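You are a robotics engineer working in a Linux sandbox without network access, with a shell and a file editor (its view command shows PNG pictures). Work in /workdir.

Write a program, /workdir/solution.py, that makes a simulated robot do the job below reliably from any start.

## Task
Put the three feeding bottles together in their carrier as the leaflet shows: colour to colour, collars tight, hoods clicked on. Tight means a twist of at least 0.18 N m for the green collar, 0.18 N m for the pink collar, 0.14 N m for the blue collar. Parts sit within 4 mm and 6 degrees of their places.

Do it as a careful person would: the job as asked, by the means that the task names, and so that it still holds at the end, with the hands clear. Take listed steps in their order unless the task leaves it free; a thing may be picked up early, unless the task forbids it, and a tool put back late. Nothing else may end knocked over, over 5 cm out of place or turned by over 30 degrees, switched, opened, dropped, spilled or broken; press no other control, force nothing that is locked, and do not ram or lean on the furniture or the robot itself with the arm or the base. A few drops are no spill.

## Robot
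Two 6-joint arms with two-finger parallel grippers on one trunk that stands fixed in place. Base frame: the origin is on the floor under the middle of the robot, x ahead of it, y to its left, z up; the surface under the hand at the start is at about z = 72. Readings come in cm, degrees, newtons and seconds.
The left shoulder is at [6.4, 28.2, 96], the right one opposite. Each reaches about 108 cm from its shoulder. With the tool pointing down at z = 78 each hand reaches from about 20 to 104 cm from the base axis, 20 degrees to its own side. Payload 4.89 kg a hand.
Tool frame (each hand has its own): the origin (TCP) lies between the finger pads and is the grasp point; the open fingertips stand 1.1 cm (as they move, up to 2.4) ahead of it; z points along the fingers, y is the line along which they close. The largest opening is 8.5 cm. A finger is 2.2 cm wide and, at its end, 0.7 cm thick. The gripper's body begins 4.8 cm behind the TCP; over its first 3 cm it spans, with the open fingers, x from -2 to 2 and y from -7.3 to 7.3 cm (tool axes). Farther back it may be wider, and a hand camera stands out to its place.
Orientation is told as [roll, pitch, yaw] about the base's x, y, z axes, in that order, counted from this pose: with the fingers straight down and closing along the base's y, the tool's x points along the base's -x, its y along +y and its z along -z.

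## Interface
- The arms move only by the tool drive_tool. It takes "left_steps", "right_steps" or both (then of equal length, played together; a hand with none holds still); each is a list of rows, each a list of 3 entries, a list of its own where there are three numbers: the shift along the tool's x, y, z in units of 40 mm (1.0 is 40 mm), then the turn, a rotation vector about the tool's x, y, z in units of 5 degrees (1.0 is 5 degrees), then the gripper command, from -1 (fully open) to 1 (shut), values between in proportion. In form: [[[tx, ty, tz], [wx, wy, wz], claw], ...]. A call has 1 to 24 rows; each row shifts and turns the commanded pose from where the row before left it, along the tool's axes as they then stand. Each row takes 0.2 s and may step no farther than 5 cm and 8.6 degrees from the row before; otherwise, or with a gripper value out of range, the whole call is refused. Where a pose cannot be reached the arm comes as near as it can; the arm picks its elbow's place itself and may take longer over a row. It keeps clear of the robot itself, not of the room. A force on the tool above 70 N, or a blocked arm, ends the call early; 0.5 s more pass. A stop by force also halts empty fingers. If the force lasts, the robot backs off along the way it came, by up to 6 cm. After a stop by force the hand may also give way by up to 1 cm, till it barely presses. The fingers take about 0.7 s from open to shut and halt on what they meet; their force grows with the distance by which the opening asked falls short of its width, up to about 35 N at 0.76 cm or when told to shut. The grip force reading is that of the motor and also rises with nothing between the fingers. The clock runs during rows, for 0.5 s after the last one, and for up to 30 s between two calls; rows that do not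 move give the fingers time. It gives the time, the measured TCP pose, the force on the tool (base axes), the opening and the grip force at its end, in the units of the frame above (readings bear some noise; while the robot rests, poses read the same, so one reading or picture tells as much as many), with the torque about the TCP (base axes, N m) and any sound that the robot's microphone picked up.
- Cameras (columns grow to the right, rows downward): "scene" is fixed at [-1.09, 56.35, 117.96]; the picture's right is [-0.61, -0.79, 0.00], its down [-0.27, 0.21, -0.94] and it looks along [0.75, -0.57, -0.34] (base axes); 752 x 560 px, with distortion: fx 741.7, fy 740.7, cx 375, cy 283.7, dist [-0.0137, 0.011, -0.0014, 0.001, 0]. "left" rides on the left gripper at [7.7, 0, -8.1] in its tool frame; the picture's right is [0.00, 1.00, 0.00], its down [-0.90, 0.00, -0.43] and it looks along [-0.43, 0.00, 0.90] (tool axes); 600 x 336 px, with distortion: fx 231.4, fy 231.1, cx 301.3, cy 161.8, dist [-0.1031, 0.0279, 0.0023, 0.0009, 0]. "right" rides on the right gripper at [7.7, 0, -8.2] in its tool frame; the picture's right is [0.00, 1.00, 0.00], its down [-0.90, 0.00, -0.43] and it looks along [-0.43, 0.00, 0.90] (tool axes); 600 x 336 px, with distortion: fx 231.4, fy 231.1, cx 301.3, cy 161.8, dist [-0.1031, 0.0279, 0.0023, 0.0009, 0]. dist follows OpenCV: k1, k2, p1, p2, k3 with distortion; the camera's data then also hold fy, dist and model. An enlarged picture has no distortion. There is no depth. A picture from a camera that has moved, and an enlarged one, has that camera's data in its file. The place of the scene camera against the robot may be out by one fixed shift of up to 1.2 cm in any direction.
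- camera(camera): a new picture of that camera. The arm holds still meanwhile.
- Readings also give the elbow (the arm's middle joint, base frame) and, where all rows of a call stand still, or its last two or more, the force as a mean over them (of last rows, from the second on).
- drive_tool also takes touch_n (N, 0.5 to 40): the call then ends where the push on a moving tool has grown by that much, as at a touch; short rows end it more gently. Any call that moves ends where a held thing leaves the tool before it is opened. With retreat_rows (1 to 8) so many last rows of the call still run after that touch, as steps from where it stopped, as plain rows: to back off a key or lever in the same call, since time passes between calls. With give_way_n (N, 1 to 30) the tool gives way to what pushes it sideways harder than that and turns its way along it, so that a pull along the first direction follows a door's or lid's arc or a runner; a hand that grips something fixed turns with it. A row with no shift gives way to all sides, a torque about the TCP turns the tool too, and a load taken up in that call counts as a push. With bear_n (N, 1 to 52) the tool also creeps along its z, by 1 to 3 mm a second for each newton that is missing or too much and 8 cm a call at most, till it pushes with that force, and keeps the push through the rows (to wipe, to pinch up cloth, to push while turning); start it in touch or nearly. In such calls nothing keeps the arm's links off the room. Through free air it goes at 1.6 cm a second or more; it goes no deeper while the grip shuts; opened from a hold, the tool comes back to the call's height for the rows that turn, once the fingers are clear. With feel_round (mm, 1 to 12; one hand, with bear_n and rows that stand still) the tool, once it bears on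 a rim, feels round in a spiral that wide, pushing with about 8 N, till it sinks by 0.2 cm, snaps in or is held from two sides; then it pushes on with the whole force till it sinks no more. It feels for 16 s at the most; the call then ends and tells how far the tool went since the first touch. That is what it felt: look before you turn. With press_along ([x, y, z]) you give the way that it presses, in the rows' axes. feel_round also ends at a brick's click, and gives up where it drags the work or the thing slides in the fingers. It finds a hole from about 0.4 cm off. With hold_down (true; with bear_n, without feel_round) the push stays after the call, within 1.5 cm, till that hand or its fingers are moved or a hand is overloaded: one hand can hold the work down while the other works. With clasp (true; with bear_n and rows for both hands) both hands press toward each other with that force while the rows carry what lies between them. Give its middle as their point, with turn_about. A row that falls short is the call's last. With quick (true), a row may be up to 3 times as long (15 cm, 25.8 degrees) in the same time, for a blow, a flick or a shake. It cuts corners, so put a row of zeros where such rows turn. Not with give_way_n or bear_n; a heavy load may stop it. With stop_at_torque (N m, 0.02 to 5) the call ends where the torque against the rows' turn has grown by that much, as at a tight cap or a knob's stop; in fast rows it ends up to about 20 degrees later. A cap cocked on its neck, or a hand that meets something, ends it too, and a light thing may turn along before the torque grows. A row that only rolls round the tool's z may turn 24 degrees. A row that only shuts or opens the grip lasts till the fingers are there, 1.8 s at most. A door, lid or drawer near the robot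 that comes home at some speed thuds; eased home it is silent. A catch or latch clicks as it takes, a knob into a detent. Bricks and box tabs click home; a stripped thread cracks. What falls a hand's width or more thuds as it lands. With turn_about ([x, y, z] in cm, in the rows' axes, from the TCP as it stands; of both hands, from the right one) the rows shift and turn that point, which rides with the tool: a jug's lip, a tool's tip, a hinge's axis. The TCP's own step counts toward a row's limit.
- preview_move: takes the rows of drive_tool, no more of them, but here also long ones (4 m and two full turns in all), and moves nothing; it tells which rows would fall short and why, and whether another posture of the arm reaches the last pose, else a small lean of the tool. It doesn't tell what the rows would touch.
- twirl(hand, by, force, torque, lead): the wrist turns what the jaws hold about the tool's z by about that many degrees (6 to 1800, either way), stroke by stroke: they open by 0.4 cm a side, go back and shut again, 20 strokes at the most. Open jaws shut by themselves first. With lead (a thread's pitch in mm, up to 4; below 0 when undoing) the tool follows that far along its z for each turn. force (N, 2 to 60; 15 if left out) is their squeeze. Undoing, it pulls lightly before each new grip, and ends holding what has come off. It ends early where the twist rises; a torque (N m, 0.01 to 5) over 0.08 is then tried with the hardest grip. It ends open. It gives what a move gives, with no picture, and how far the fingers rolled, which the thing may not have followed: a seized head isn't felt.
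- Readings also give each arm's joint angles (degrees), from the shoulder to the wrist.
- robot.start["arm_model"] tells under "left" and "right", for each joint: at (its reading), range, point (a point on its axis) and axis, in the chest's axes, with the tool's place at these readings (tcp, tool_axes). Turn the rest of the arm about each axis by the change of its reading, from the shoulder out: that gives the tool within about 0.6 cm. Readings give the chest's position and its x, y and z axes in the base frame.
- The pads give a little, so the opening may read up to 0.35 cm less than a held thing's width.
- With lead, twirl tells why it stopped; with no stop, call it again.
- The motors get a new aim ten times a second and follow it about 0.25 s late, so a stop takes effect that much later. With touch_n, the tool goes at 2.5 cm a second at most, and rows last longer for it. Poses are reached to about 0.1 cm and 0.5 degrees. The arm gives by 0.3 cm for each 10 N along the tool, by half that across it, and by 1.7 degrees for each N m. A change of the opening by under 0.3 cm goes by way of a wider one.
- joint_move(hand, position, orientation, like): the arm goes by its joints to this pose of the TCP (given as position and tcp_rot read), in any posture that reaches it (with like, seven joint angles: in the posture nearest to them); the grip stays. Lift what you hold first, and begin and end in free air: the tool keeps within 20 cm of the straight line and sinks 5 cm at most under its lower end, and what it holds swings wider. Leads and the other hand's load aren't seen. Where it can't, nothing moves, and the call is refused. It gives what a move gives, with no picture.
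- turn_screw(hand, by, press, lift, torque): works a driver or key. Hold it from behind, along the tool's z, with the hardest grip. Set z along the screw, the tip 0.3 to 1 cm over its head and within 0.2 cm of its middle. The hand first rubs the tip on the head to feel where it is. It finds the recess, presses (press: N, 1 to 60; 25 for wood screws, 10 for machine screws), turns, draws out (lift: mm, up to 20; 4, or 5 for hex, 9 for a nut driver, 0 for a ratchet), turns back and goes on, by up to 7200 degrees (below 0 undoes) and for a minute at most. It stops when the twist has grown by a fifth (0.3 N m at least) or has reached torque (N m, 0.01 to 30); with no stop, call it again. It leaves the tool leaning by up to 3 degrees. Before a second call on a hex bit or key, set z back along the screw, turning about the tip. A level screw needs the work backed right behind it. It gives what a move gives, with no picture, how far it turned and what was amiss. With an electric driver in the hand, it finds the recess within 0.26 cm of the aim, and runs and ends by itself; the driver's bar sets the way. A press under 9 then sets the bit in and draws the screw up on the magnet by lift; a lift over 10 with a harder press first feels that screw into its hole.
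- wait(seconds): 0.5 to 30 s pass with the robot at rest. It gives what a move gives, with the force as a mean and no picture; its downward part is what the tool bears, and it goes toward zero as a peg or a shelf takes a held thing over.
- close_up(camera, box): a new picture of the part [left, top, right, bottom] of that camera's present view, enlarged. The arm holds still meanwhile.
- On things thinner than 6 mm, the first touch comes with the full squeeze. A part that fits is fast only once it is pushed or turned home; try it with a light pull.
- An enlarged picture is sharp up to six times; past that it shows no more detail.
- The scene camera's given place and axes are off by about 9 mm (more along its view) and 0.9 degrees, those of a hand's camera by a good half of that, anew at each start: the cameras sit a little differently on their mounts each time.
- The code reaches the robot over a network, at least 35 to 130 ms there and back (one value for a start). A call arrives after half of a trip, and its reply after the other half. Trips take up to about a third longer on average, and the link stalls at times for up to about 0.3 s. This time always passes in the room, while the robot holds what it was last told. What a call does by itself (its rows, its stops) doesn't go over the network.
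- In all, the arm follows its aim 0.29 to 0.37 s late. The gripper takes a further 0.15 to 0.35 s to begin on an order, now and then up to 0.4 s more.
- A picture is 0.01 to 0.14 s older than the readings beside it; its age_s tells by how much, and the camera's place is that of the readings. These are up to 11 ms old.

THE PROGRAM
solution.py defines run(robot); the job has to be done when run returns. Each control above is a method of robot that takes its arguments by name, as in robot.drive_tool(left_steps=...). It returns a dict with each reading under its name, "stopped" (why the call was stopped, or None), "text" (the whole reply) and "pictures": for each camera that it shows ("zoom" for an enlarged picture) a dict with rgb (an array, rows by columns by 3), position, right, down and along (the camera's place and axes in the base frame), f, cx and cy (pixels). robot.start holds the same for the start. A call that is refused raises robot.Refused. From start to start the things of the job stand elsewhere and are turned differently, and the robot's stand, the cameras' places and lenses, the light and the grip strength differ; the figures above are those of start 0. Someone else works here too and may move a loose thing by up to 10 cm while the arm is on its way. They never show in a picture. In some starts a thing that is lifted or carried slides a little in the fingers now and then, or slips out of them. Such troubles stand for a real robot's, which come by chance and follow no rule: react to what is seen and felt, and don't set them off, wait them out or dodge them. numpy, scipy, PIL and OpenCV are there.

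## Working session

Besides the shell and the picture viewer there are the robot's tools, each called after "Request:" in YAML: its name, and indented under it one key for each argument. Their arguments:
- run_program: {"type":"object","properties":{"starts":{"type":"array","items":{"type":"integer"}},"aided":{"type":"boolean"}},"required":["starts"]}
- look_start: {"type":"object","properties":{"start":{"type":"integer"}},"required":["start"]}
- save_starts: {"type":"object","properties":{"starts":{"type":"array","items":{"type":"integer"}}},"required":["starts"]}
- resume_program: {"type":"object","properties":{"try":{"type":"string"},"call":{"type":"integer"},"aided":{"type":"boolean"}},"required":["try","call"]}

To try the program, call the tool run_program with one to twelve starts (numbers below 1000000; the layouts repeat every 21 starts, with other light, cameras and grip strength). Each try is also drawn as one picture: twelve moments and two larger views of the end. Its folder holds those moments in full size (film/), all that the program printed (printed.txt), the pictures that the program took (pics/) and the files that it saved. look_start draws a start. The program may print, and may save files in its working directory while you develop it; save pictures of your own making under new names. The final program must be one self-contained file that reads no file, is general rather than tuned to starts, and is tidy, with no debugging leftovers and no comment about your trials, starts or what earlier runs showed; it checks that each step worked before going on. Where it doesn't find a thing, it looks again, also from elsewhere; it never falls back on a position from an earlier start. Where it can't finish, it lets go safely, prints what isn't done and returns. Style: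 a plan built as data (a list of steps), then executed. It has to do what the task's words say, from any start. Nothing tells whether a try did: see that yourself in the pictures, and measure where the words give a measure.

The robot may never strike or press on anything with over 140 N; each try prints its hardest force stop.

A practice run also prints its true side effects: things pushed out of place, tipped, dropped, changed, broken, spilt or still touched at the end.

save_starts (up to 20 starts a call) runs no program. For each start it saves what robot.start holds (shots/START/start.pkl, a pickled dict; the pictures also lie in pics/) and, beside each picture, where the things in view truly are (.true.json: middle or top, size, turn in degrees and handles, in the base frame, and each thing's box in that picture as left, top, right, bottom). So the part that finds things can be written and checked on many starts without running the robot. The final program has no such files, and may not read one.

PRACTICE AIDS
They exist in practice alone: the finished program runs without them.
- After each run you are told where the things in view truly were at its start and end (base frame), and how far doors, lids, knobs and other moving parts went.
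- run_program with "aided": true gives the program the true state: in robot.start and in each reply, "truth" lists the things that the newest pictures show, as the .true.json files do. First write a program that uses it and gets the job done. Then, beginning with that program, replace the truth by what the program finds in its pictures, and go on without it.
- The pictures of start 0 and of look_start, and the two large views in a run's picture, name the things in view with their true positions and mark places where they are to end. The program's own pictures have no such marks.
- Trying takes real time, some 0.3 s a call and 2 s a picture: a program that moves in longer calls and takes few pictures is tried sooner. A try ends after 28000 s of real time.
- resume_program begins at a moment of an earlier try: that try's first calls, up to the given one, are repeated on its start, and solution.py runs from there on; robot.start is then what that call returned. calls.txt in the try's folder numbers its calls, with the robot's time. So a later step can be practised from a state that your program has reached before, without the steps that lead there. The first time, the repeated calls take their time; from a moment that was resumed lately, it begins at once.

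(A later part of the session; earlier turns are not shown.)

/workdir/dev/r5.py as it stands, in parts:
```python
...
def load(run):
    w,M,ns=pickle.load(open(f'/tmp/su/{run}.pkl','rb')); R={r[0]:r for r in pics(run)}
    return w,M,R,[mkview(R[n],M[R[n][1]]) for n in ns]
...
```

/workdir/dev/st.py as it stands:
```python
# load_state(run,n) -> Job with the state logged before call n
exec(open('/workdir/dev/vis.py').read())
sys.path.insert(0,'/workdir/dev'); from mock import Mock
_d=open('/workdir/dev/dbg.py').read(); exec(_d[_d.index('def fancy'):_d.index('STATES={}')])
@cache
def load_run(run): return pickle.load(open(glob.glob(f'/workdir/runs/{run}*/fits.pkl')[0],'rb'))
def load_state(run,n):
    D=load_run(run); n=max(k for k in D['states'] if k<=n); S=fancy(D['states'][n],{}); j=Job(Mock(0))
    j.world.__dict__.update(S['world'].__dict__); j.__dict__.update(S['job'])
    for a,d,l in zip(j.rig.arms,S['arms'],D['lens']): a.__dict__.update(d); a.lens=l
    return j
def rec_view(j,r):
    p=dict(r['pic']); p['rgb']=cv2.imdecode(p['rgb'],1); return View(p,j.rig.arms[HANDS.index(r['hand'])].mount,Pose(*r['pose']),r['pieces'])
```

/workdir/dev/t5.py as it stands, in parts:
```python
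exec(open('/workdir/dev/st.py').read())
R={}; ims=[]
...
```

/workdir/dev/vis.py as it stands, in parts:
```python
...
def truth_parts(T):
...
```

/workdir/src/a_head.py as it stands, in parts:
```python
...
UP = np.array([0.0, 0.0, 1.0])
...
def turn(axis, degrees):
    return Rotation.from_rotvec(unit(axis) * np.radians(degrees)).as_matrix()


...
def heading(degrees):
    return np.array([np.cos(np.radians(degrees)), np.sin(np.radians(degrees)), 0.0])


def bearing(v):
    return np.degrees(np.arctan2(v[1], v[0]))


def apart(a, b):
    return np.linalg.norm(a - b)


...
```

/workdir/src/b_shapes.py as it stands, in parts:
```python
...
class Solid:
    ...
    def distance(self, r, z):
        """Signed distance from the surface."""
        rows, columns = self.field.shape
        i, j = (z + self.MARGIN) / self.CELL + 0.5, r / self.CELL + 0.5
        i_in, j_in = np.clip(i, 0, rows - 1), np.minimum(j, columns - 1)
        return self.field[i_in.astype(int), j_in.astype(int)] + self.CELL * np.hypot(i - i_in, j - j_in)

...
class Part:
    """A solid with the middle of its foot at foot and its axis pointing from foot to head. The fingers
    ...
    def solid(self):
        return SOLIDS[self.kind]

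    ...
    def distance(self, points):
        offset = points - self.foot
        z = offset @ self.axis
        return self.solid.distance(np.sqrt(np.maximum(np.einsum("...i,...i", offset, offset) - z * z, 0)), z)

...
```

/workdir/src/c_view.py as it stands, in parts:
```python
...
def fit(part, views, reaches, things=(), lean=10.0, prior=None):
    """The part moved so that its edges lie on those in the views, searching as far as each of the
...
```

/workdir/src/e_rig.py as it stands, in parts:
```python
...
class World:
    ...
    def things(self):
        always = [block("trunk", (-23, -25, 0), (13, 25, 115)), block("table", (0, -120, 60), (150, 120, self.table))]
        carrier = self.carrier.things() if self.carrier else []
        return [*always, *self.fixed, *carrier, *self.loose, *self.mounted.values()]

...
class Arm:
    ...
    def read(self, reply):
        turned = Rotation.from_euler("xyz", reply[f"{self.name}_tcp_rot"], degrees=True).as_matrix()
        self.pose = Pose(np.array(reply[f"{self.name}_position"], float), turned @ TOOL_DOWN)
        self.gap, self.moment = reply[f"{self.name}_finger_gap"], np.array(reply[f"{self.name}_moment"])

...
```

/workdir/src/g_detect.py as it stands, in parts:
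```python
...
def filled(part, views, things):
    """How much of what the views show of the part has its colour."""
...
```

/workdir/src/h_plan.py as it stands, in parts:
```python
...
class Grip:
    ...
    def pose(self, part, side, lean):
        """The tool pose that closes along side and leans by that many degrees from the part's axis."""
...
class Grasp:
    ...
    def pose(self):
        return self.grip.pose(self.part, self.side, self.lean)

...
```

Request:
run_program:
  starts: [6006,6008,6009,6010,6011,6012,6017,6019]
  aided: true

```text
start 6006: the program ran to its end; ended at 737 s after 601 calls; force stops 0; side effects: none; picture: runs/037_start6006/film.png
truly, at the start (base frame, cm): green feeding bottle middle [82.6, 19.9, 78.6], turned 83.0 degrees; vent tube middle [52.2, 24.6, 76.3], turned -26.0 degrees; teat middle [66.7, 25.9, 75.0], turned -140.0 degrees; pink feeding bottle middle [55.8, 9.8, 78.6], turned -91.0 degrees; vent tube middle [77.4, 36.1, 76.3], turned 42.0 degrees; teat middle [50.3, -23.6, 74.0], turned -12.0 degrees; blue feeding bottle middle [54.2, 2.5, 78.6], turned -173.0 degrees; vent tube middle [73.9, 17.5, 74.2], turned -30.0 degrees; teat middle [54.8, 17.5, 75.0], turned 16.0 degrees; green collar middle [63.7, -1.7, 74.0], turned -62.0 degrees; green hood middle [79.7, -31.0, 75.5], turned -24.0 degrees; pink collar middle [52.3, -33.3, 73.7], turned -177.0 degrees; pink hood middle [59.8, -44.6, 74.5], turned 59.0 degrees; blue collar middle [68.7, -25.0, 74.0], turned 150.0 degrees; blue hood middle [77.2, -22.6, 75.5], turned -29.0 degrees; grey draining board middle [68.5, -3.0, 74.7], turned -90.0 degrees
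truly, at the end (base frame, cm): green feeding bottle middle [74.5, 5.3, 79.2], turned 67.0 degrees; vent tube middle [64.2, 23.6, 74.2], turned -65.0 degrees; teat middle [64.9, -6.7, 74.1], turned 75.0 degrees; pink feeding bottle middle [74.6, -3.0, 79.2], turned 180.0 degrees; vent tube middle [68.1, -10.0, 74.7], turned -60.0 degrees; teat middle [71.1, 9.5, 75.6], turned 34.0 degrees; blue feeding bottle middle [74.6, -11.2, 79.2], turned -127.0 degrees; vent tube middle [73.3, 18.2, 74.2], turned 64.0 degrees; teat middle [66.0, 0.9, 74.1], turned 103.0 degrees; green collar middle [69.0, 2.8, 74.6], turned -69.0 degrees; green hood middle [65.1, -2.3, 75.5], turned -60.0 degrees; pink collar middle [69.5, -5.6, 74.6], turned 103.0 degrees; pink hood middle [49.6, 30.0, 74.3], turned -118.0 degrees; blue collar middle [70.7, -16.6, 74.5], turned 166.0 degrees; blue hood middle [69.3, -12.7, 77.0], turned 29.0 degrees
All three bottles are put together.

start 6008: the program ran to its end; ended at 820 s after 644 calls; force stops 0; side effects: none; picture: runs/037_start6008/film.png
truly, at the start (base frame, cm): green feeding bottle middle [67.4, 21.0, 78.6], turned -107.0 degrees; vent tube middle [40.6, 4.8, 76.3], turned 27.0 degrees; teat middle [72.7, 12.3, 75.0], turned -15.0 degrees; pink feeding bottle middle [43.8, 32.8, 78.6], turned -109.0 degrees; vent tube middle [48.6, 10.4, 74.2], turned -6.0 degrees; teat middle [47.9, -13.2, 75.0], turned 126.0 degrees; blue feeding bottle middle [66.6, 47.5, 74.6], turned 173.0 degrees; vent tube middle [56.2, 31.1, 74.2], turned -72.0 degrees; teat middle [61.7, -22.1, 75.0], turned 15.0 degrees; green collar middle [69.2, -33.5, 74.0], turned -127.0 degrees; green hood middle [47.9, -39.6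, 74.5], turned -114.0 degrees; pink collar middle [41.7, -6.6, 73.6], turned -174.0 degrees; pink hood middle [41.0, -26.2, 75.0], turned -164.0 degrees; blue collar middle [41.5, 17.5, 73.6], turned -121.0 degrees; blue hood middle [72.4, -24.7, 75.5], turned 178.0 degrees; bottle carrier middle [63.9, 2.0, 74.9], turned -90.0 degrees
truly, at the end (base frame, cm): green feeding bottle middle [64.5, 10.2, 79.2], turned -121.0 degrees; vent tube middle [53.2, 14.9, 74.2], turned 30.0 degrees; teat middle [49.6, -3.4, 74.1], turned -11.0 degrees; pink feeding bottle middle [64.6, 2.0, 79.2], turned -154.0 degrees; vent tube middle [55.0, 2.9, 74.4], turned 61.0 degrees; teat middle [58.6, -2.1, 74.4], turned 105.0 degrees; blue feeding bottle middle [64.5, -6.2, 79.2], turned -44.0 degrees; vent tube middle [55.7, -6.4, 74.4], turned -81.0 degrees; teat middle [55.5, 6.1, 74.1], turned -65.0 degrees; green collar middle [48.9, 12.9, 74.0], turned -111.0 degrees; green hood middle [56.8, 10.5, 75.4], turned -33.0 degrees; pink collar middle [53.0, 0.6, 74.0], turned -86.0 degrees; pink hood middle [58.5, 4.4, 76.1], turned -11.0 degrees; blue collar middle [47.4, -8.1, 74.0], turned 80.0 degrees; blue hood middle [75.7, -10.1, 74.8], turned 54.0 degrees
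Trying to put the bottle at the blue mark: the fingers missed the blue bottle.
All three bottles are put together.

start 6009: the program ran to its end; ended at 684 s after 573 calls; force stops 0; side effects: none; picture: runs/037_start6009/film.png
truly, at the start (base frame, cm): green feeding bottle middle [62.3, 19.8, 78.6], turned 98.0 degrees; vent tube middle [57.3, 27.4, 76.3], turned -164.0 degrees; teat middle [30.9, -20.4, 74.0], turned 62.0 degrees; pink feeding bottle middle [38.2, -4.2, 78.6], turned 167.0 degrees; vent tube middle [31.2, -3.0, 76.3], turned -170.0 degrees; teat middle [64.7, -19.0, 74.7], turned 172.0 degrees; blue feeding bottle middle [43.9, 28.9, 77.6], turned 175.0 degrees; vent tube middle [35.7, 27.5, 76.3], turned -24.0 degrees; teat middle [31.6, 5.6, 74.5], turned 147.0 degrees; green collar middle [39.4, -13.4, 74.0], turned -82.0 degrees; green hood middle [42.5, -53.0, 75.0], turned 94.0 degrees; pink collar middle [32.4, -45.1, 73.7], turned -121.0 degrees; pink hood middle [53.6, -53.6, 74.5], turned 129.0 degrees; blue collar middle [40.5, -24.2, 74.0], turned 135.0 degrees; blue hood middle [57.1, -32.0, 75.5], turned 98.0 degrees; bottle carrier middle [53.9, -13.0, 74.9], turned -90.0 degrees
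truly, at the end (base frame, cm): green feeding bottle middle [54.4, -4.8, 79.2], turned 69.0 degrees; vent tube middle [48.6, -0.1, 74.4], turned 117.0 degrees; teat middle [48.0, -16.8, 74.4], turned -103.0 degrees; pink feeding bottle middle [54.6, -12.9, 79.2], turned -148.0 degrees; vent tube middle [46.7, -14.0, 74.5], turned -26.0 degrees; teat middle [45.8, -3.5, 74.1], turned -64.0 degrees; blue feeding bottle middle [54.5, -21.3, 79.2], turned 129.0 degrees; vent tube middle [46.4, -21.5, 74.4], turned -37.0 degrees; teat middle [48.6, -23.2, 74.4], turned -49.0 degrees; green collar middle [38.9, -4.0, 74.0], turned -76.0 degrees; green hood middle [45.0, -9.6, 75.8], turned 177.0 degrees; pink collar middle [43.9, -4.6, 75.2], turned -72.0 degrees; pink hood middle [49.2, -12.2, 76.9], turned -21.0 degrees; blue collar middle [40.5, -24.2, 74.0], turned 135.0 degrees; blue hood middle [42.5, -20.1, 75.3], turned -137.0 degrees
All three bottles are put together.

start 6010: the program ran to its end; ended at 727 s after 582 calls; force stops 0; side effects: bottles green collar on the floor; picture: runs/037_start6010/film.png
truly, at the start (base frame, cm): green feeding bottle middle [59.6, 31.0, 78.6], turned 87.0 degrees; vent tube middle [60.3, 22.7, 74.2], turned -153.0 degrees; teat middle [69.7, 32.8, 74.7], turned 157.0 degrees; pink feeding bottle middle [54.3, 42.8, 77.6], turned -54.0 degrees; vent tube middle [37.7, 24.2, 76.3], turned -153.0 degrees; teat middle [47.7, 21.6, 75.0], turned 98.0 degrees; blue feeding bottle middle [47.2, 15.1, 78.6], turned -95.0 degrees; vent tube middle [36.5, 37.0, 76.3], turned 170.0 degrees; teat middle [47.2, 3.3, 75.0], turned -115.0 degrees; green collar middle [67.2, -31.2, 74.0], turned 129.0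 degrees; green hood middle [53.4, -33.2, 75.5], turned -35.0 degrees; pink collar middle [42.9, -31.4, 74.0], turned -166.0 degrees; pink hood middle [53.9, -16.3, 75.5], turned 168.0 degrees; blue collar middle [40.9, -20.1, 74.0], turned -30.0 degrees; blue hood middle [62.8, -16.9, 75.5], turned -129.0 degrees; bottle leaflet middle [83.9, 3.0, 85.3], turned -82.0 degrees
truly, at the end (base frame, cm): green feeding bottle middle [59.4, 10.3, 79.2], turned 73.0 degrees; vent tube middle [61.1, 23.0, 74.2], turned -152.0 degrees; teat middle [55.7, -10.8, 75.6], turned 117.0 degrees; pink feeding bottle middle [59.5, 1.9, 79.2], turned -99.0 degrees; vent tube middle [54.0, 9.1, 74.4], turned -151.0 degrees; teat middle [49.6, 11.5, 74.1], turned 163.0 degrees; blue feeding bottle middle [59.4, -6.2, 79.2], turned -5.0 degrees; vent tube middle [53.3, -3.9, 74.4], turned 170.0 degrees; teat middle [55.4, 10.1, 75.1], turned -61.0 degrees; green hood middle [50.7, -3.2, 75.5], turned 84.0 degrees; pink collar middle [47.2, 6.2, 74.0], turned -73.0 degrees; pink hood middle [52.1, 5.8, 75.9], turned -117.0 degrees; blue collar middle [55.7, -10.9, 74.6], turned -112.0 degrees; blue hood middle [62.8, -16.9, 75.5], turned -130.0 degrees
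All three bottles are put together.

start 6011: the program ran to its end; ended at 775 s after 598 calls; force stops 0; side effects: none; picture: runs/037_start6011/film.png
truly, at the start (base frame, cm): green feeding bottle middle [70.3, 19.8, 78.6], turned -75.0 degrees; vent tube middle [44.4, 5.9, 73.6], turned -135.0 degrees; teat middle [54.2, 30.7, 74.5], turned -125.0 degrees; pink feeding bottle middle [63.2, 36.5, 74.6], turned -180.0 degrees; vent tube middle [40.5, 19.1, 76.3], turned 175.0 degrees; teat middle [66.2, 10.4, 75.0], turned 33.0 degrees; blue feeding bottle middle [53.8, 10.8, 78.6], turned 174.0 degrees; vent tube middle [58.0, 19.8, 74.2], turned -112.0 degrees; teat middle [51.4, -25.8, 75.0], turned -178.0 degrees; green collar middle [63.2, -37.4, 74.0], turned 151.0 degrees; green hood middle [41.3, -19.3, 75.0], turned -76.0 degrees; pink collar middle [51.2, -46.1, 73.7], turned -127.0 degrees; pink hood middle [46.6, -36.1, 75.5], turned -25.0 degrees; blue collar middle [55.3, -37.0, 74.0], turned -175.0 degrees; blue hood middle [75.3, -35.8, 75.1], turned 158.0 degrees; bottle carrier middle [63.9, -8.0, 74.9], turned -90.0 degrees
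truly, at the end (base frame, cm): green feeding bottle middle [64.6, 0.2, 79.2], turned -105.0 degrees; vent tube middle [59.4, -14.6, 74.4], turned 123.0 degrees; teat middle [54.3, -26.1, 74.1], turned 102.0 degrees; pink feeding bottle middle [64.6, -8.0, 79.2], turned 150.0 degrees; vent tube middle [62.1, 5.0, 74.4], turned 146.0 degrees; teat middle [58.4, -7.2, 74.5], turned -32.0 degrees; blue feeding bottle middle [64.5, -16.1, 79.2], turned -96.0 degrees; vent tube middle [51.2, -9.9, 74.2], turned 74.0 degrees; teat middle [56.5, -4.1, 74.1], turned 138.0 degrees; green collar middle [65.5, -30.7, 74.0], turned 153.0 degrees; green hood middle [49.4, -5.7, 75.4], turned -87.0 degrees; pink collar middle [51.2, -46.1, 73.7], turned -127.0 degrees; pink hood middle [46.6, -36.1, 75.5], turned -25.0 degrees; blue collar middle [55.3, -37.0, 74.0], turned -175.0 degrees; blue hood middle [75.3, -35.8, 75.1], turned 158.0 degrees
Trying to put the bottle at the pink mark: the pink bottle has left the fingers.
All three bottles are put together.

start 6012: the program ran to its end; ended at 817 s after 660 calls; force stops 0; side effects: bottles green collar on the floor; picture: runs/037_start6012/film.png
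truly, at the start (base frame, cm): green feeding bottle middle [51.3, 22.0, 78.6], turned -173.0 degrees; vent tube middle [37.4, 15.6, 76.3], turned 2.0 degrees; teat middle [52.5, 31.9, 74.0], turned 81.0 degrees; pink feeding bottle middle [77.9, 24.4, 74.6], turned -85.0 degrees; vent tube middle [36.7, -12.2, 76.3], turned 14.0 degrees; teat middle [36.5, -18.9, 74.5], turned 164.0 degrees; blue feeding bottle middle [48.2, 1.6, 78.6], turned -100.0 degrees; vent tube middle [36.3, 2.1, 76.3], turned 83.0 degrees; teat middle [36.2, -25.3, 74.0], turned 103.0 degrees; green collar middle [42.8, -34.5, 74.0], turned -4.0 degrees; green hood middle [62.5, -42.9, 75.5], turned -135.0 degrees; pink collar middle [66.3, -31.5, 74.0], turned 115.0 degrees; pink hood middle [45.0, -7.5, 75.5], turned -177.0 degrees; blue collar middle [45.2, -43.0, 74.0], turned 91.0 degrees; blue hood middle [57.5, -27.9, 75.5], turned 54.0 degrees; bottle carrier middle [58.9, -8.0, 74.9], turned -90.0 degrees
truly, at the end (base frame, cm): green feeding bottle middle [59.5, 0.3, 79.2], turned 157.0 degrees; vent tube middle [55.1, 7.1, 74.4], turned -132.0 degrees; teat middle [53.7, 4.8, 74.4], turned 116.0 degrees; pink feeding bottle middle [59.5, -8.1, 79.2], turned 65.0 degrees; vent tube middle [51.3, -5.0, 74.4], turned 88.0 degrees; teat middle [60.5, -26.5, 74.1], turned -57.0 degrees; blue feeding bottle middle [59.5, -16.2, 79.2], turned -145.0 degrees; vent tube middle [51.0, -10.7, 74.2], turned 17.0 degrees; teat middle [52.2, -6.9, 75.4], turned 154.0 degrees; green hood middle [47.6, 18.9, 75.4], turned 175.0 degrees; pink collar middle [49.8, -11.4, 75.5], turned 122.0 degrees; pink hood middle [51.3, 1.5, 75.4], turned 115.0 degrees; blue collar middle [54.2, -10.5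, 74.6], turned -8.0 degrees; blue hood middle [70.7, -24.0, 74.7], turned 91.0 degrees
Trying to put the bottle at the pink mark: there is no way to bring the pink bottle to its place.
All three bottles are put together.

start 6017: the program ran to its end; ended at 778 s after 619 calls; force stops 0; side effects: bottles green hood on the floor; bottles pink collar on the floor; picture: runs/037_start6017/film.png
truly, at the start (base frame, cm): green feeding bottle middle [66.3, 21.7, 78.6], turned 178.0 degrees; vent tube middle [53.1, 43.8, 76.3], turned -10.0 degrees; teat middle [42.6, 7.9, 75.0], turned -173.0 degrees; pink feeding bottle middle [58.7, 27.1, 78.6], turned 125.0 degrees; vent tube middle [50.4, 30.4, 74.2], turned 34.0 degrees; teat middle [37.1, 28.2, 74.6], turned 13.0 degrees; blue feeding bottle middle [68.3, 35.3, 78.6], turned -16.0 degrees; vent tube middle [48.0, 1.7, 74.2], turned -94.0 degrees; teat middle [62.3, -22.2, 75.0], turned -67.0 degrees; green collar middle [68.0, -31.4, 74.0], turned 144.0 degrees; green hood middle [54.0, -32.6, 75.5], turned -122.0 degrees; pink collar middle [36.0, -23.0, 73.0], turned 40.0 degrees; pink hood middle [43.0, -31.5, 75.5], turned -111.0 degrees; blue collar middle [36.6, -11.6, 73.6], turned 90.0 degrees; blue hood middle [46.2, -21.9, 75.5], turned 9.0 degrees; bottle carrier middle [58.9, 2.0, 74.9], turned -90.0 degrees
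truly, at the end (base frame, cm): green feeding bottle middle [59.7, 10.2, 79.2], turned 163.0 degrees; vent tube middle [58.3, 15.5, 74.4], turned -53.0 degrees; teat middle [53.0, 0.7, 75.6], turned 163.0 degrees; pink feeding bottle middle [59.6, 1.9, 79.2], turned 80.0 degrees; vent tube middle [54.4, -6.5, 74.4], turned -46.0 degrees; teat middle [53.1, -4.9, 74.7], turned 108.0 degrees; blue feeding bottle middle [59.6, -6.3, 79.2], turned -61.0 degrees; vent tube middle [51.4, -3.3, 74.5], turned 85.0 degrees; teat middle [53.1, 13.0, 74.1], turned 9.0 degrees; green collar middle [51.2, 3.8, 74.0], turned -14.0 degrees; green hood middle [26.4, -6.3, 2.3], turned 9.0 degrees; pink hood middle [48.7, 12.5, 75.3], turned -97.0 degrees; blue collar middle [57.5, -1.7, 76.1], turned 165.0 degrees; blue hood middle [51.9, -2.2, 77.4], turned -180.0 degrees
All three bottles are put together.

start 6019: the program ran to its end; ended at 732 s after 584 calls; force stops 0; side effects: bottles teat1 on the floor; picture: runs/037_start6019/film.png
truly, at the start (base frame, cm): green feeding bottle middle [45.7, 23.1, 78.6], turned 84.0 degrees; vent tube middle [45.9, 14.0, 74.2], turned -163.0 degrees; teat middle [31.8, 24.9, 74.5], turned -171.0 degrees; pink feeding bottle middle [54.3, 32.1, 77.6], turned -69.0 degrees; vent tube middle [37.3, 30.9, 76.3], turned -9.0 degrees; teat middle [43.7, -24.4, 75.0], turned 5.0 degrees; blue feeding bottle middle [33.8, 7.3, 78.6], turned -21.0 degrees; vent tube middle [62.4, 25.1, 73.6], turned 120.0 degrees; teat middle [32.1, -15.4, 74.6], turned 161.0 degrees; green collar middle [52.3, -49.3, 73.0], turned 27.0 degrees; green hood middle [43.4, -49.4, 74.5], turned 176.0 degrees; pink collar middle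 [51.2, -27.9, 74.0], turned 121.0 degrees; pink hood middle [32.0, -38.0, 75.2], turned 171.0 degrees; blue collar middle [31.7, -1.7, 73.6], turned -114.0 degrees; blue hood middle [65.6, -38.9, 75.1], turned -164.0 degrees; bottle leaflet middle [77.2, -6.7, 85.3], turned -91.0 degrees
truly, at the end (base frame, cm): green feeding bottle middle [54.5, 0.2, 79.2], turned 54.0 degrees; vent tube middle [49.3, -10.3, 74.5], turned 79.0 degrees; teat middle [50.2, -10.3, 75.6], turned 92.0 degrees; pink feeding bottle middle [54.4, -8.0, 79.2], turned -114.0 degrees; vent tube middle [45.1, -1.3, 74.4], turned -108.0 degrees; blue feeding bottle middle [54.6, -16.2, 79.2], turned -66.0 degrees; vent tube middle [50.6, -20.2, 74.4], turned 15.0 degrees; teat middle [42.1, -8.9, 74.1], turned -60.0 degrees; green collar middle [49.1, 4.1, 74.5], turned 174.0 degrees; green hood middle [41.4, -5.0, 75.3], turned 119.0 degrees; pink collar middle [51.5, -12.1, 78.2], turned 10.0 degrees; pink hood middle [44.7, -8.7, 76.8], turned -4.0 degrees; blue collar middle [32.8, 0.0, 73.8], turned -95.0 degrees; blue hood middle [35.8, -13.2, 75.4], turned -14.0 degrees
All three bottles are put together.
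```

```bash
cd /workdir; grep -B5 -A2 "missed" runs/037_start6008/log.txt | cut -c1-200; for f in runs/037_*/log.txt; do echo $f; awk '/^>rained/{print} /^    [a-z]/{printf "%s;", $0} /^>rain /{print ""}' $f | sed 's/  */ /g; s/vent //g'; echo; done | grep -v '^$'
```

```text
  lower #152 t176 True short 0.08 off [0.04, -0.01] F [-1.3, 0.8, 1.5] gap 5.13
  inspect #156 t180 pink bottle sc 0.57 d [0.09, -0.03, 0.02] ERR [-0.02, -0.02, -0.01] tilt 0.3/0
>put #158 bottle blue
  sight_loose #162 t192 blue bottle sc 0.69 d [0.08, -0.14, 0.05] ERR [0.02, -0.03, -0.06] tilt 90.0/90
  sight_loose #164 t194 blue bottle sc 0.76 d [-0.01, 0.02, 0.05] ERR [0.01, -0.01, -0.01] tilt 89.5/90
TROUBLE #168 the fingers missed the blue bottle
>survey #170
  find_parts #196 t230 bo0.77 ho0.80 co0.74 ho0.73 ho0.73 co0.72 co0.70 tu0.63 te0.62 tu0.60 te0.55 tu0.46 te0.56
runs/037_start6006/log.txt
>rained #306 []
 tube [-10.2, 26.96, 0.58] 79; tube [-5.5, -5.64, 0.78] 84; tube [-1.2, 21.16, 0.58] 79;
>rained #428 []
 teat [-6.9, -1.84, 0.48] 113; teat [-3.4, 12.46, 1.98] 0; teat [-4.4, 4.46, 1.68] 136;
>rained #599 []
 green collar [-5.5, 5.76, 0.98] 180; green hood [-9.4, 0.66, 1.88] 180; pink collar [-5.0, -2.64, 0.98] 0; pink hood [-24.9, 32.96, 0.68] 96; blue collar [-3.8, -13.64, 0.88] 11; blue hood [-5.2, -9.74, 3.38] 60;
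runs/037_start6008/log.txt
>rained #361 []
 tube [-11.49, 12.92, 0.63] 79; tube [-9.09, 1.12, 0.83] 84; tube [-8.79, -7.68, 0.83] 84;
>rained #477 []
 teat [-13.99, -4.78, 0.53] 111; teat [-5.89, -4.08, 0.83] 123; teat [-4.79, 5.12, 1.93] 146;
>rained #642 []
 green collar [-15.59, 10.92, 0.43] 180; green hood [-7.69, 8.52, 1.83] 97; pink collar [-11.49, -1.38, 0.43] 180; pink hood [-5.99, 2.42, 2.53] 177; blue collar [-17.09, -10.08, 0.43] 180; blue hood [11.21, -12.08, 1.23] 163;
runs/037_start6009/log.txt
>rained #309 []
 tube [-5.9, 12.49, 0.85] 84; tube [-7.7, -0.81, 0.85] 84; tube [-8.0, -8.31, 0.85] 84;
>rained #427 []
 teat [-6.6, -3.41, 0.85] 122; teat [-8.2, 8.89, 0.55] 111; teat [-5.7, -9.21, 0.85] 123;
>rained #571 [('teat', 'amber')]
 green collar [-15.6, 8.99, 0.45] 0; green hood [-9.5, 3.39, 2.25] 153; pink collar [-10.6, 8.39, 1.65] 32; pink hood [-5.3, 0.79, 3.35] 104; blue collar [-14.0, -11.21, 0.45] 0; blue hood [-12.0, -7.11, 1.75] 96;
runs/037_start6010/log.txt
>rained #302 []
 tube [1.58, 21.0, 0.59] 79; tube [-5.42, 7.1, 0.79] 84; tube [-8.22, -2.6, 0.79] 84;
>rained #419 []
 teat [-4.02, -12.3, 1.99] 0; teat [-9.92, 9.5, 0.49] 111; teat [-4.12, 7.6, 1.49] 127;
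>rained #579 [('collar', 'green')]
 green collar [43.98, 53.3, -72.61] 0; green hood [-8.82, -5.2, 1.89] 180; pink collar [-12.32, 4.2, 0.39] 0; pink hood [-7.42, 3.8, 2.29] 142; blue collar [-3.82, -12.9, 0.99] 13; blue hood [3.28, -18.9, 1.89] 0;
runs/037_start6011/log.txt
>rained #368 []
 tube [-5.12, -6.59, 0.77] 84; tube [-5.22, 8.71, 4.27] 0; tube [-11.02, 3.01, 0.57] 79;
>rained #489 []
 teat [-10.22, -18.09, 0.47] 111; teat [-6.12, 0.81, 0.87] 101; teat [-8.02, 3.91, 0.47] 110;
>rained #596 []
 green collar [0.98, -22.69, 0.37] 0; green hood [-15.12, 2.31, 1.77] 96; pink collar [-13.32, -38.09, 0.07] 17; pink hood [-17.92, -28.09, 1.87] 0; blue collar [-9.22, -28.99, 0.37] 0; blue hood [10.78, -27.79, 1.47] 16;
runs/037_start6012/log.txt
>rained #367 []
 tube [-3.68, 15.7, 0.83] 84; tube [-7.78, 2.3, 0.83] 84; tube [-7.18, -2.1, 0.83] 84;
>rained #485 []
 teat [-5.78, 12.6, 0.83] 123; teat [-1.38, -15.8, 1.93] 64; teat [-7.28, 0.2, 2.13] 41;
>rained #658 [('tube', 'white'), ('teat', 'amber'), ('collar', 'green')]
 green collar [0.62, 97.1, -70.97] 90; green hood [-11.88, 26.9, 1.83] 96; pink collar [-9.68, -3.4, 1.93] 90; pink hood [-8.18, 9.5, 1.83] 96; blue collar [-5.28, -2.5, 1.03] 180; blue hood [11.22, -16.0, 1.13] 98;
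runs/037_start6017/log.txt
>rained #320 []
 tube [-5.1, 10.32, 4.31] 0; tube [-5.7, -7.88, 0.81] 84; tube [-7.8, -4.08, 0.81] 84;
>rained #442 []
 teat [-5.5, -1.18, 2.01] 0; teat [-6.2, -6.28, 1.11] 135; teat [-7.7, 9.52, 0.51] 111;
>rained #617 [('tube', 'white'), ('teat', 'amber'), ('teat', 'amber'), ('collar', 'pink'), ('collar', 'blue'), ('hood', 'green')]
 green collar [-8.3, 1.82, 0.41] 180; green hood [-33.1, -8.28, -71.29] 96; pink collar [41.3, 49.32, -70.99] 90; pink hood [-10.8, 10.52, 1.71] 96; blue collar [-2.0, -3.68, 2.51] 90; blue hood [-7.6, -4.18, 3.81] 111;
runs/037_start6019/log.txt
>rained #303 [('tube', 'white')]
 tube [-5.22, -2.33, 0.91] 75; tube [-7.12, 8.87, 0.81] 84; tube [-5.42, -7.33, 4.31] 0;
>rained #417 [('tube', 'white')]
 teat [-4.32, -2.53, 2.01] 162; teat [-21.32, -1.83, 0.11] 91; teat [-7.52, -0.53, 1.11] 135;
>rained #582 [('tube', 'white'), ('teat', 'amber')]
 green collar [-5.42, 12.07, 0.91] 163; green hood [-13.12, 2.97, 1.71] 96; pink collar [-3.02, -4.13, 4.61] 140; pink hood [-9.82, -0.73, 3.21] 117; blue collar [-21.72, 7.97, 0.21] 156; blue hood [-18.72, -5.23, 1.81] 96;
```

```bash
cd /workdir; cat > dev/n1.py <<'EOF'
# true poses of the rained parts -> /tmp/rain/<run>_<k>.pkl
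exec(open('/workdir/dev/st.py').read())
import os; os.makedirs('/workdir/dev/rain',exist_ok=True)
def stages(run): D=load_run(run); return [n for n in sorted(D['states']) if 'truth' in D['states'][n]]
def stage(run,k):
    D=load_run(run); n=stages(run)[k]; j=load_state(run,n); R=[r for r in D['all'] if r['n']<=n][-28:]
    V=[rec_view(j,r) for r in R]
    return j,V[:8],V[8::2],V[9::2],D['states'][n]['truth']
def true_parts(run,k): return [Part(*a) for a in pickle.load(open(f'/workdir/dev/rain/{run}_{k}.pkl','rb'))]
RUNS=[f'037_start{s}' for s in(6006,6008,6009,6010,6011,6012,6017,6019)]
if sys.argv[0].endswith('n1.py'):
  for run in sys.argv[1:]:
    load_run.cache_clear()
    for k in range(3):
        j,V,W,Z,T=stage(run,k); w=j.world; w.loose=[]; out=[]
        for p in truth_parts(T):
            c=np.array(p.t['centre'])
            if c[2]<60 or any(apart(c,Part(*a).middle)<.5 and a[0]==p.kind for a in out): continue
            near=w.carrier.plate.distance(c)<6; vs=W+Z if near else V; t=p.t['tilt']
            G=[replace(p,axis=a,foot=c-a*p.solid.height/2) for a in [turn(heading(d),t)@UP for d in (range(0,360,20 if p.kind=='tube' else 40) if 2<t<178 else [0])]]
            G=sorted(G,key=lambda g:-filled(g,vs[:10],w.things()))[:18 if p.kind=='tube' and near else 4]
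            pr=lambda q:[(d,q.middle,d@c,.1) for d in np.eye(3)]
            F=max([fit(g,vs,(.8,.4,.25),w.things(),10,pr) for g in G],key=lambda f:f.score-abs(f.tilt-t)/100)
            if near: print(run,k,F.name,(F.middle-w.carrier.pose.at).round(1),'tilt',round(F.tilt),t,'head',round(bearing(F.axis)),'sc',round(F.score,2),'err',round(apart(F.middle,c),2),flush=True)
            out.append((F.kind,F.colour,F.foot,F.axis,F.score))
        pickle.dump(out,open(f'/workdir/dev/rain/{run}_{k}.pkl','wb'))
EOF
ls -d runs/037* | xargs -n1 basename | OMP_NUM_THREADS=1 xargs -P2 -n1 python dev/n1.py > /tmp/n1.txt 2>&1; sort /tmp/n1.txt | awk '($2==0&&$4=="tube")||($2==1&&$4=="teat")||($2==2&&($4=="hood"||$4=="collar"))||$1!~/037/' | cut -c10-
```

```text
6006 0 white tube [-5.5 -5.7  0.9] tilt 84 84 head -171 sc 0.63 err 0.11
6006 1 amber teat [-3.4 12.4  2. ] tilt 0 0 head -76 sc 0.69 err 0.03
6006 1 amber teat [-4.4  4.5  1.8] tilt 137 136 head -129 sc 0.68 err 0.08
6006 1 amber teat [-6.9 -1.9  0.6] tilt 114 113 head -86 sc 0.69 err 0.11
6006 2 blue collar [ -3.7 -13.7   0.9] tilt 11 11 head -108 sc 0.48 err 0.07
6006 2 blue hood [-5.2 -9.7  3.3] tilt 60 60 head -53 sc 0.46 err 0.1
6006 2 green collar [-5.5  5.8  1. ] tilt 179 180 head 8 sc 0.61 err 0.05
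6006 2 green hood [-9.4  0.6  1.9] tilt 179 180 head -82 sc 0.48 err 0.1
6006 2 pink collar [-5.  -2.7  1.1] tilt 1 0 head 56 sc 0.56 err 0.1
6008 0 white tube [-11.5  12.9   0.6] tilt 80 79 head 114 sc 0.74 err 0.05
6008 0 white tube [-8.7 -7.7  0.9] tilt 84 84 head -172 sc 0.71 err 0.1
6008 0 white tube [-9.1  1.1  0.9] tilt 84 84 head -176 sc 0.68 err 0.1
6008 1 amber teat [-4.8  5.1  1.9] tilt 147 146 head -148 sc 0.7 err 0.03
6008 1 amber teat [-5.9 -4.1  0.9] tilt 123 123 head -159 sc 0.71 err 0.06
6008 2 green hood [-7.7  8.6  1.8] tilt 97 97 head -105 sc 0.55 err 0.09
6008 2 pink collar [-11.4  -1.4   0.5] tilt 180 180 head -48 sc 0.64 err 0.07
6008 2 pink hood [-6.1  2.4  2.5] tilt 178 177 head -9 sc 0.49 err 0.11
6009 0 white tube [-5.8 12.5  0.9] tilt 85 84 head -174 sc 0.64 err 0.11
6009 0 white tube [-7.7 -0.8  0.9] tilt 85 84 head 174 sc 0.66 err 0.09
6009 0 white tube [-8.  -8.3  0.9] tilt 84 84 head -126 sc 0.71 err 0.07
6009 1 amber teat [-5.7 -9.2  0.9] tilt 123 123 head -166 sc 0.66 err 0.06
6009 1 amber teat [-6.6 -3.4  0.9] tilt 122 122 head -166 sc 0.68 err 0.06
6009 1 amber teat [-8.2  8.8  0.6] tilt 111 111 head 47 sc 0.7 err 0.08
6009 2 green hood [-9.5  3.4  2.2] tilt 153 153 head -38 sc 0.45 err 0.04
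6009 2 pink collar [-10.5   8.4   1.6] tilt 31 32 head -145 sc 0.56 err 0.07
6009 2 pink hood [-5.4  0.8  3.3] tilt 104 104 head -101 sc 0.57 err 0.11
6010 0 white tube [-5.4  7.1  0.9] tilt 84 84 head 121 sc 0.61 err 0.09
6010 0 white tube [-8.2 -2.6  0.9] tilt 84 84 head 179 sc 0.66 err 0.12
6010 1 amber teat [ -4.  -12.3   2. ] tilt 0 0 head 45 sc 0.73 err 0.05
6010 1 amber teat [-4.1  7.6  1.6] tilt 128 127 head 80 sc 0.71 err 0.07
6010 1 amber teat [-9.9  9.5  0.6] tilt 111 111 head -89 sc 0.74 err 0.06
6010 2 blue collar [ -3.8 -12.9   1. ] tilt 13 13 head -116 sc 0.69 err 0.03
6010 2 blue hood [  3.3 -18.9   1.9] tilt 1 0 head 125 sc 0.65 err 0.04
6010 2 green hood [-8.8 -5.2  2. ] tilt 180 180 head 167 sc 0.53 err 0.08
6010 2 pink hood [-7.4  3.8  2.3] tilt 143 142 head 27 sc 0.49 err 0.04
6011 0 white tube [-10.9   3.    0.6] tilt 80 79 head 143 sc 0.72 err 0.08
6011 0 white tube [-5.1 -6.5  0.9] tilt 85 84 head -138 sc 0.65 err 0.14
6011 0 white tube [-5.2  8.7  4.3] tilt 0 0 head 168 sc 0.56 err 0.07
6011 1 amber teat [-6.2  0.8  0.9] tilt 102 101 head 48 sc 0.59 err 0.09
6011 1 amber teat [-8.   3.9  0.5] tilt 111 110 head 66 sc 0.63 err 0.04
6012 0 white tube [-3.6 15.6  0.9] tilt 84 84 head 121 sc 0.67 err 0.14
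6012 0 white tube [-7.1 -2.2  0.9] tilt 85 84 head 135 sc 0.62 err 0.11
6012 0 white tube [-7.7  2.3  1. ] tilt 85 84 head 165 sc 0.62 err 0.15
6012 1 amber teat [ -1.4 -15.8   1.9] tilt 63 64 head -92 sc 0.72 err 0.02
6012 1 amber teat [-5.8 12.6  0.9] tilt 123 123 head 150 sc 0.7 err 0.08
6012 1 amber teat [-7.2  0.2  2.1] tilt 40 41 head -143 sc 0.64 err 0.1
6012 2 blue collar [-5.2 -2.5  1. ] tilt 179 180 head 9 sc 0.68 err 0.05
6012 2 pink collar [-9.6 -3.4  2. ] tilt 90 90 head 32 sc 0.6 err 0.06
6012 2 pink hood [-8.2  9.4  1.8] tilt 97 96 head 7 sc 0.64 err 0.09
6017 0 white tube [-5.1 10.3  4.3] tilt 0 0 head 22 sc 0.5 err 0.02
6017 0 white tube [-5.6 -7.8  0.9] tilt 85 84 head -146 sc 0.61 err 0.15
6017 0 white tube [-7.8 -4.1  1. ] tilt 85 84 head 160 sc 0.62 err 0.16
6017 1 amber teat [-5.6 -1.2  2. ] tilt 1 0 head -16 sc 0.66 err 0.1
6017 1 amber teat [-6.2 -6.3  1.1] tilt 135 135 head 155 sc 0.68 err 0.03
6017 1 amber teat [-7.7  9.5  0.6] tilt 111 111 head -40 sc 0.73 err 0.07
6017 2 blue collar [-2.  -3.6  2.5] tilt 90 90 head -105 sc 0.57 err 0.06
6017 2 blue hood [-7.5 -4.2  3.7] tilt 111 111 head -172 sc 0.52 err 0.13
6017 2 green collar [-8.3  1.8  0.4] tilt 179 180 head -165 sc 0.62 err 0.03
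6017 2 pink hood [-10.8  10.5   1.7] tilt 96 96 head -5 sc 0.63 err 0.03
6019 0 white tube [-5.2 -2.3  0.9] tilt 75 75 head -64 sc 0.59 err 0.04
6019 0 white tube [-5.3 -7.3  4.3] tilt 0 0 head 156 sc 0.58 err 0.07
6019 0 white tube [-7.1  8.9  0.9] tilt 84 84 head 118 sc 0.69 err 0.11
6019 1 amber teat [-4.3 -2.5  2.1] tilt 162 162 head 51 sc 0.57 err 0.07
6019 1 amber teat [-7.5 -0.5  1.1] tilt 136 135 head 161 sc 0.65 err 0.07
6019 2 green collar [-5.4 12.1  0.9] tilt 163 163 head -29 sc 0.69 err 0.07
6019 2 pink collar [-3.  -4.1  4.6] tilt 140 140 head 138 sc 0.65 err 0.04
6019 2 pink hood [-9.7 -0.7  3.1] tilt 118 117 head -163 sc 0.64 err 0.11
```

```bash
cd /workdir; ls; ls src dev; wc -l src/*.py; cat dev/mk.sh; cat dev/n1.py
```

```text
dev
pics
runs
shots
solution.py
src
start0
dev:
c1.py
c10.py
c11.py
c12.py
c13.py
c14.py
c15.py
c16.py
c17.py
c2.py
c3.py
c4.py
c5.py
c6.py
c7.py
c8.py
c9.py
d1.py
d2.py
dbg.py
drop.py
e1.py
e10.py
e2.py
e3.py
e4.py
e5.py
e6.py
e7.py
e8.py
e9.py
ed.py
far.py
final_ctx6.py
final_ctx7.py
final_ctx9a.py
flip.py
fv.py
gen.py
h1.py
h2.py
h3.py
h4.py
h5.py
lay.py
lay.txt
lg.sh
lib0.py
lr.py
ls.sh
m_a0.png
m_a1.png
m_b0.png
m_b1.png
m_c0.png
m_c1.png
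m_c2.png
mk.sh
mkworld.py
mkworld2.py
mock.py
mont.py
mount0.pkl
mounts.pkl
mt.py
n1.py
o.png
o_0.png
o_1.png
o_4.png
o_5.png
o_6.png
o_7.png
o_8.png
o_9.png
p1.py
r1.py
r2.py
r3.py
r4.py
r5.py
r6.py
r7.py
rain
rain.py
rect.py
rect2.py
res.py
rp.py
sim.py
sl.py
src_ctx10a
src_ctx6a
src_ctx6b
src_ctx6c
src_ctx7a
src_ctx7b
src_ctx8
src_ctx9a
st.py
stress.sh
t1.py
t2.py
t3.py
t4.py
t5.py
vis.py
worlds

src:
a_head.py
b_shapes.py
c_view.py
d_body.py
e_rig.py
f_find.py
g_detect.py
h_plan.py
i_job.py
j_run.py
   112 src/a_head.py
   244 src/b_shapes.py
   213 src/c_view.py
   134 src/d_body.py
   263 src/e_rig.py
   107 src/f_find.py
   145 src/g_detect.py
   275 src/h_plan.py
   504 src/i_job.py
    55 src/j_run.py
  2052 total
#!/bin/bash
# mk.sh [extra files]: solution.py = src/*.py + extras
cd /workdir; cat src/*.py "$@" > solution.py; python -c "import ast;ast.parse(open('solution.py').read())" && wc -l solution.py
# true poses of the rained parts -> /tmp/rain/<run>_<k>.pkl
exec(open('/workdir/dev/st.py').read())
import os; os.makedirs('/workdir/dev/rain',exist_ok=True)
def stages(run): D=load_run(run); return [n for n in sorted(D['states']) if 'truth' in D['states'][n]]
def stage(run,k):
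    D=load_run(run); n=stages(run)[k]; j=load_state(run,n); R=[r for r in D['all'] if r['n']<=n][-28:]
    V=[rec_view(j,r) for r in R]
    return j,V[:8],V[8::2],V[9::2],D['states'][n]['truth']
def true_parts(run,k): return [Part(*a) for a in pickle.load(open(f'/workdir/dev/rain/{run}_{k}.pkl','rb'))]
RUNS=[f'037_start{s}' for s in(6006,6008,6009,6010,6011,6012,6017,6019)]
if sys.argv[0].endswith('n1.py'):
  for run in sys.argv[1:]:
    load_run.cache_clear()
    for k in range(3):
        j,V,W,Z,T=stage(run,k); w=j.world; w.loose=[]; out=[]
        for p in truth_parts(T):
            c=np.array(p.t['centre'])
            if c[2]<60 or any(apart(c,Part(*a).middle)<.5 and a[0]==p.kind for a in out): continue
            near=w.carrier.plate.distance(c)<6; vs=W+Z if near else V; t=p.t['tilt']
            G=[replace(p,axis=a,foot=c-a*p.solid.height/2) for a in [turn(heading(d),t)@UP for d in (range(0,360,20 if p.kind=='tube' else 40) if 2<t<178 else [0])]]
            G=sorted(G,key=lambda g:-filled(g,vs[:10],w.things()))[:18 if p.kind=='tube' and near else 4]
            pr=lambda q:[(d,q.middle,d@c,.1) for d in np.eye(3)]
            F=max([fit(g,vs,(.8,.4,.25),w.things(),10,pr) for g in G],key=lambda f:f.score-abs(f.tilt-t)/100)
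            if near: print(run,k,F.name,(F.middle-w.carrier.pose.at).round(1),'tilt',round(F.tilt),t,'head',round(bearing(F.axis)),'sc',round(F.score,2),'err',round(apart(F.middle,c),2),flush=True)
            out.append((F.kind,F.colour,F.foot,F.axis,F.score))
        pickle.dump(out,open(f'/workdir/dev/rain/{run}_{k}.pkl','wb'))
```

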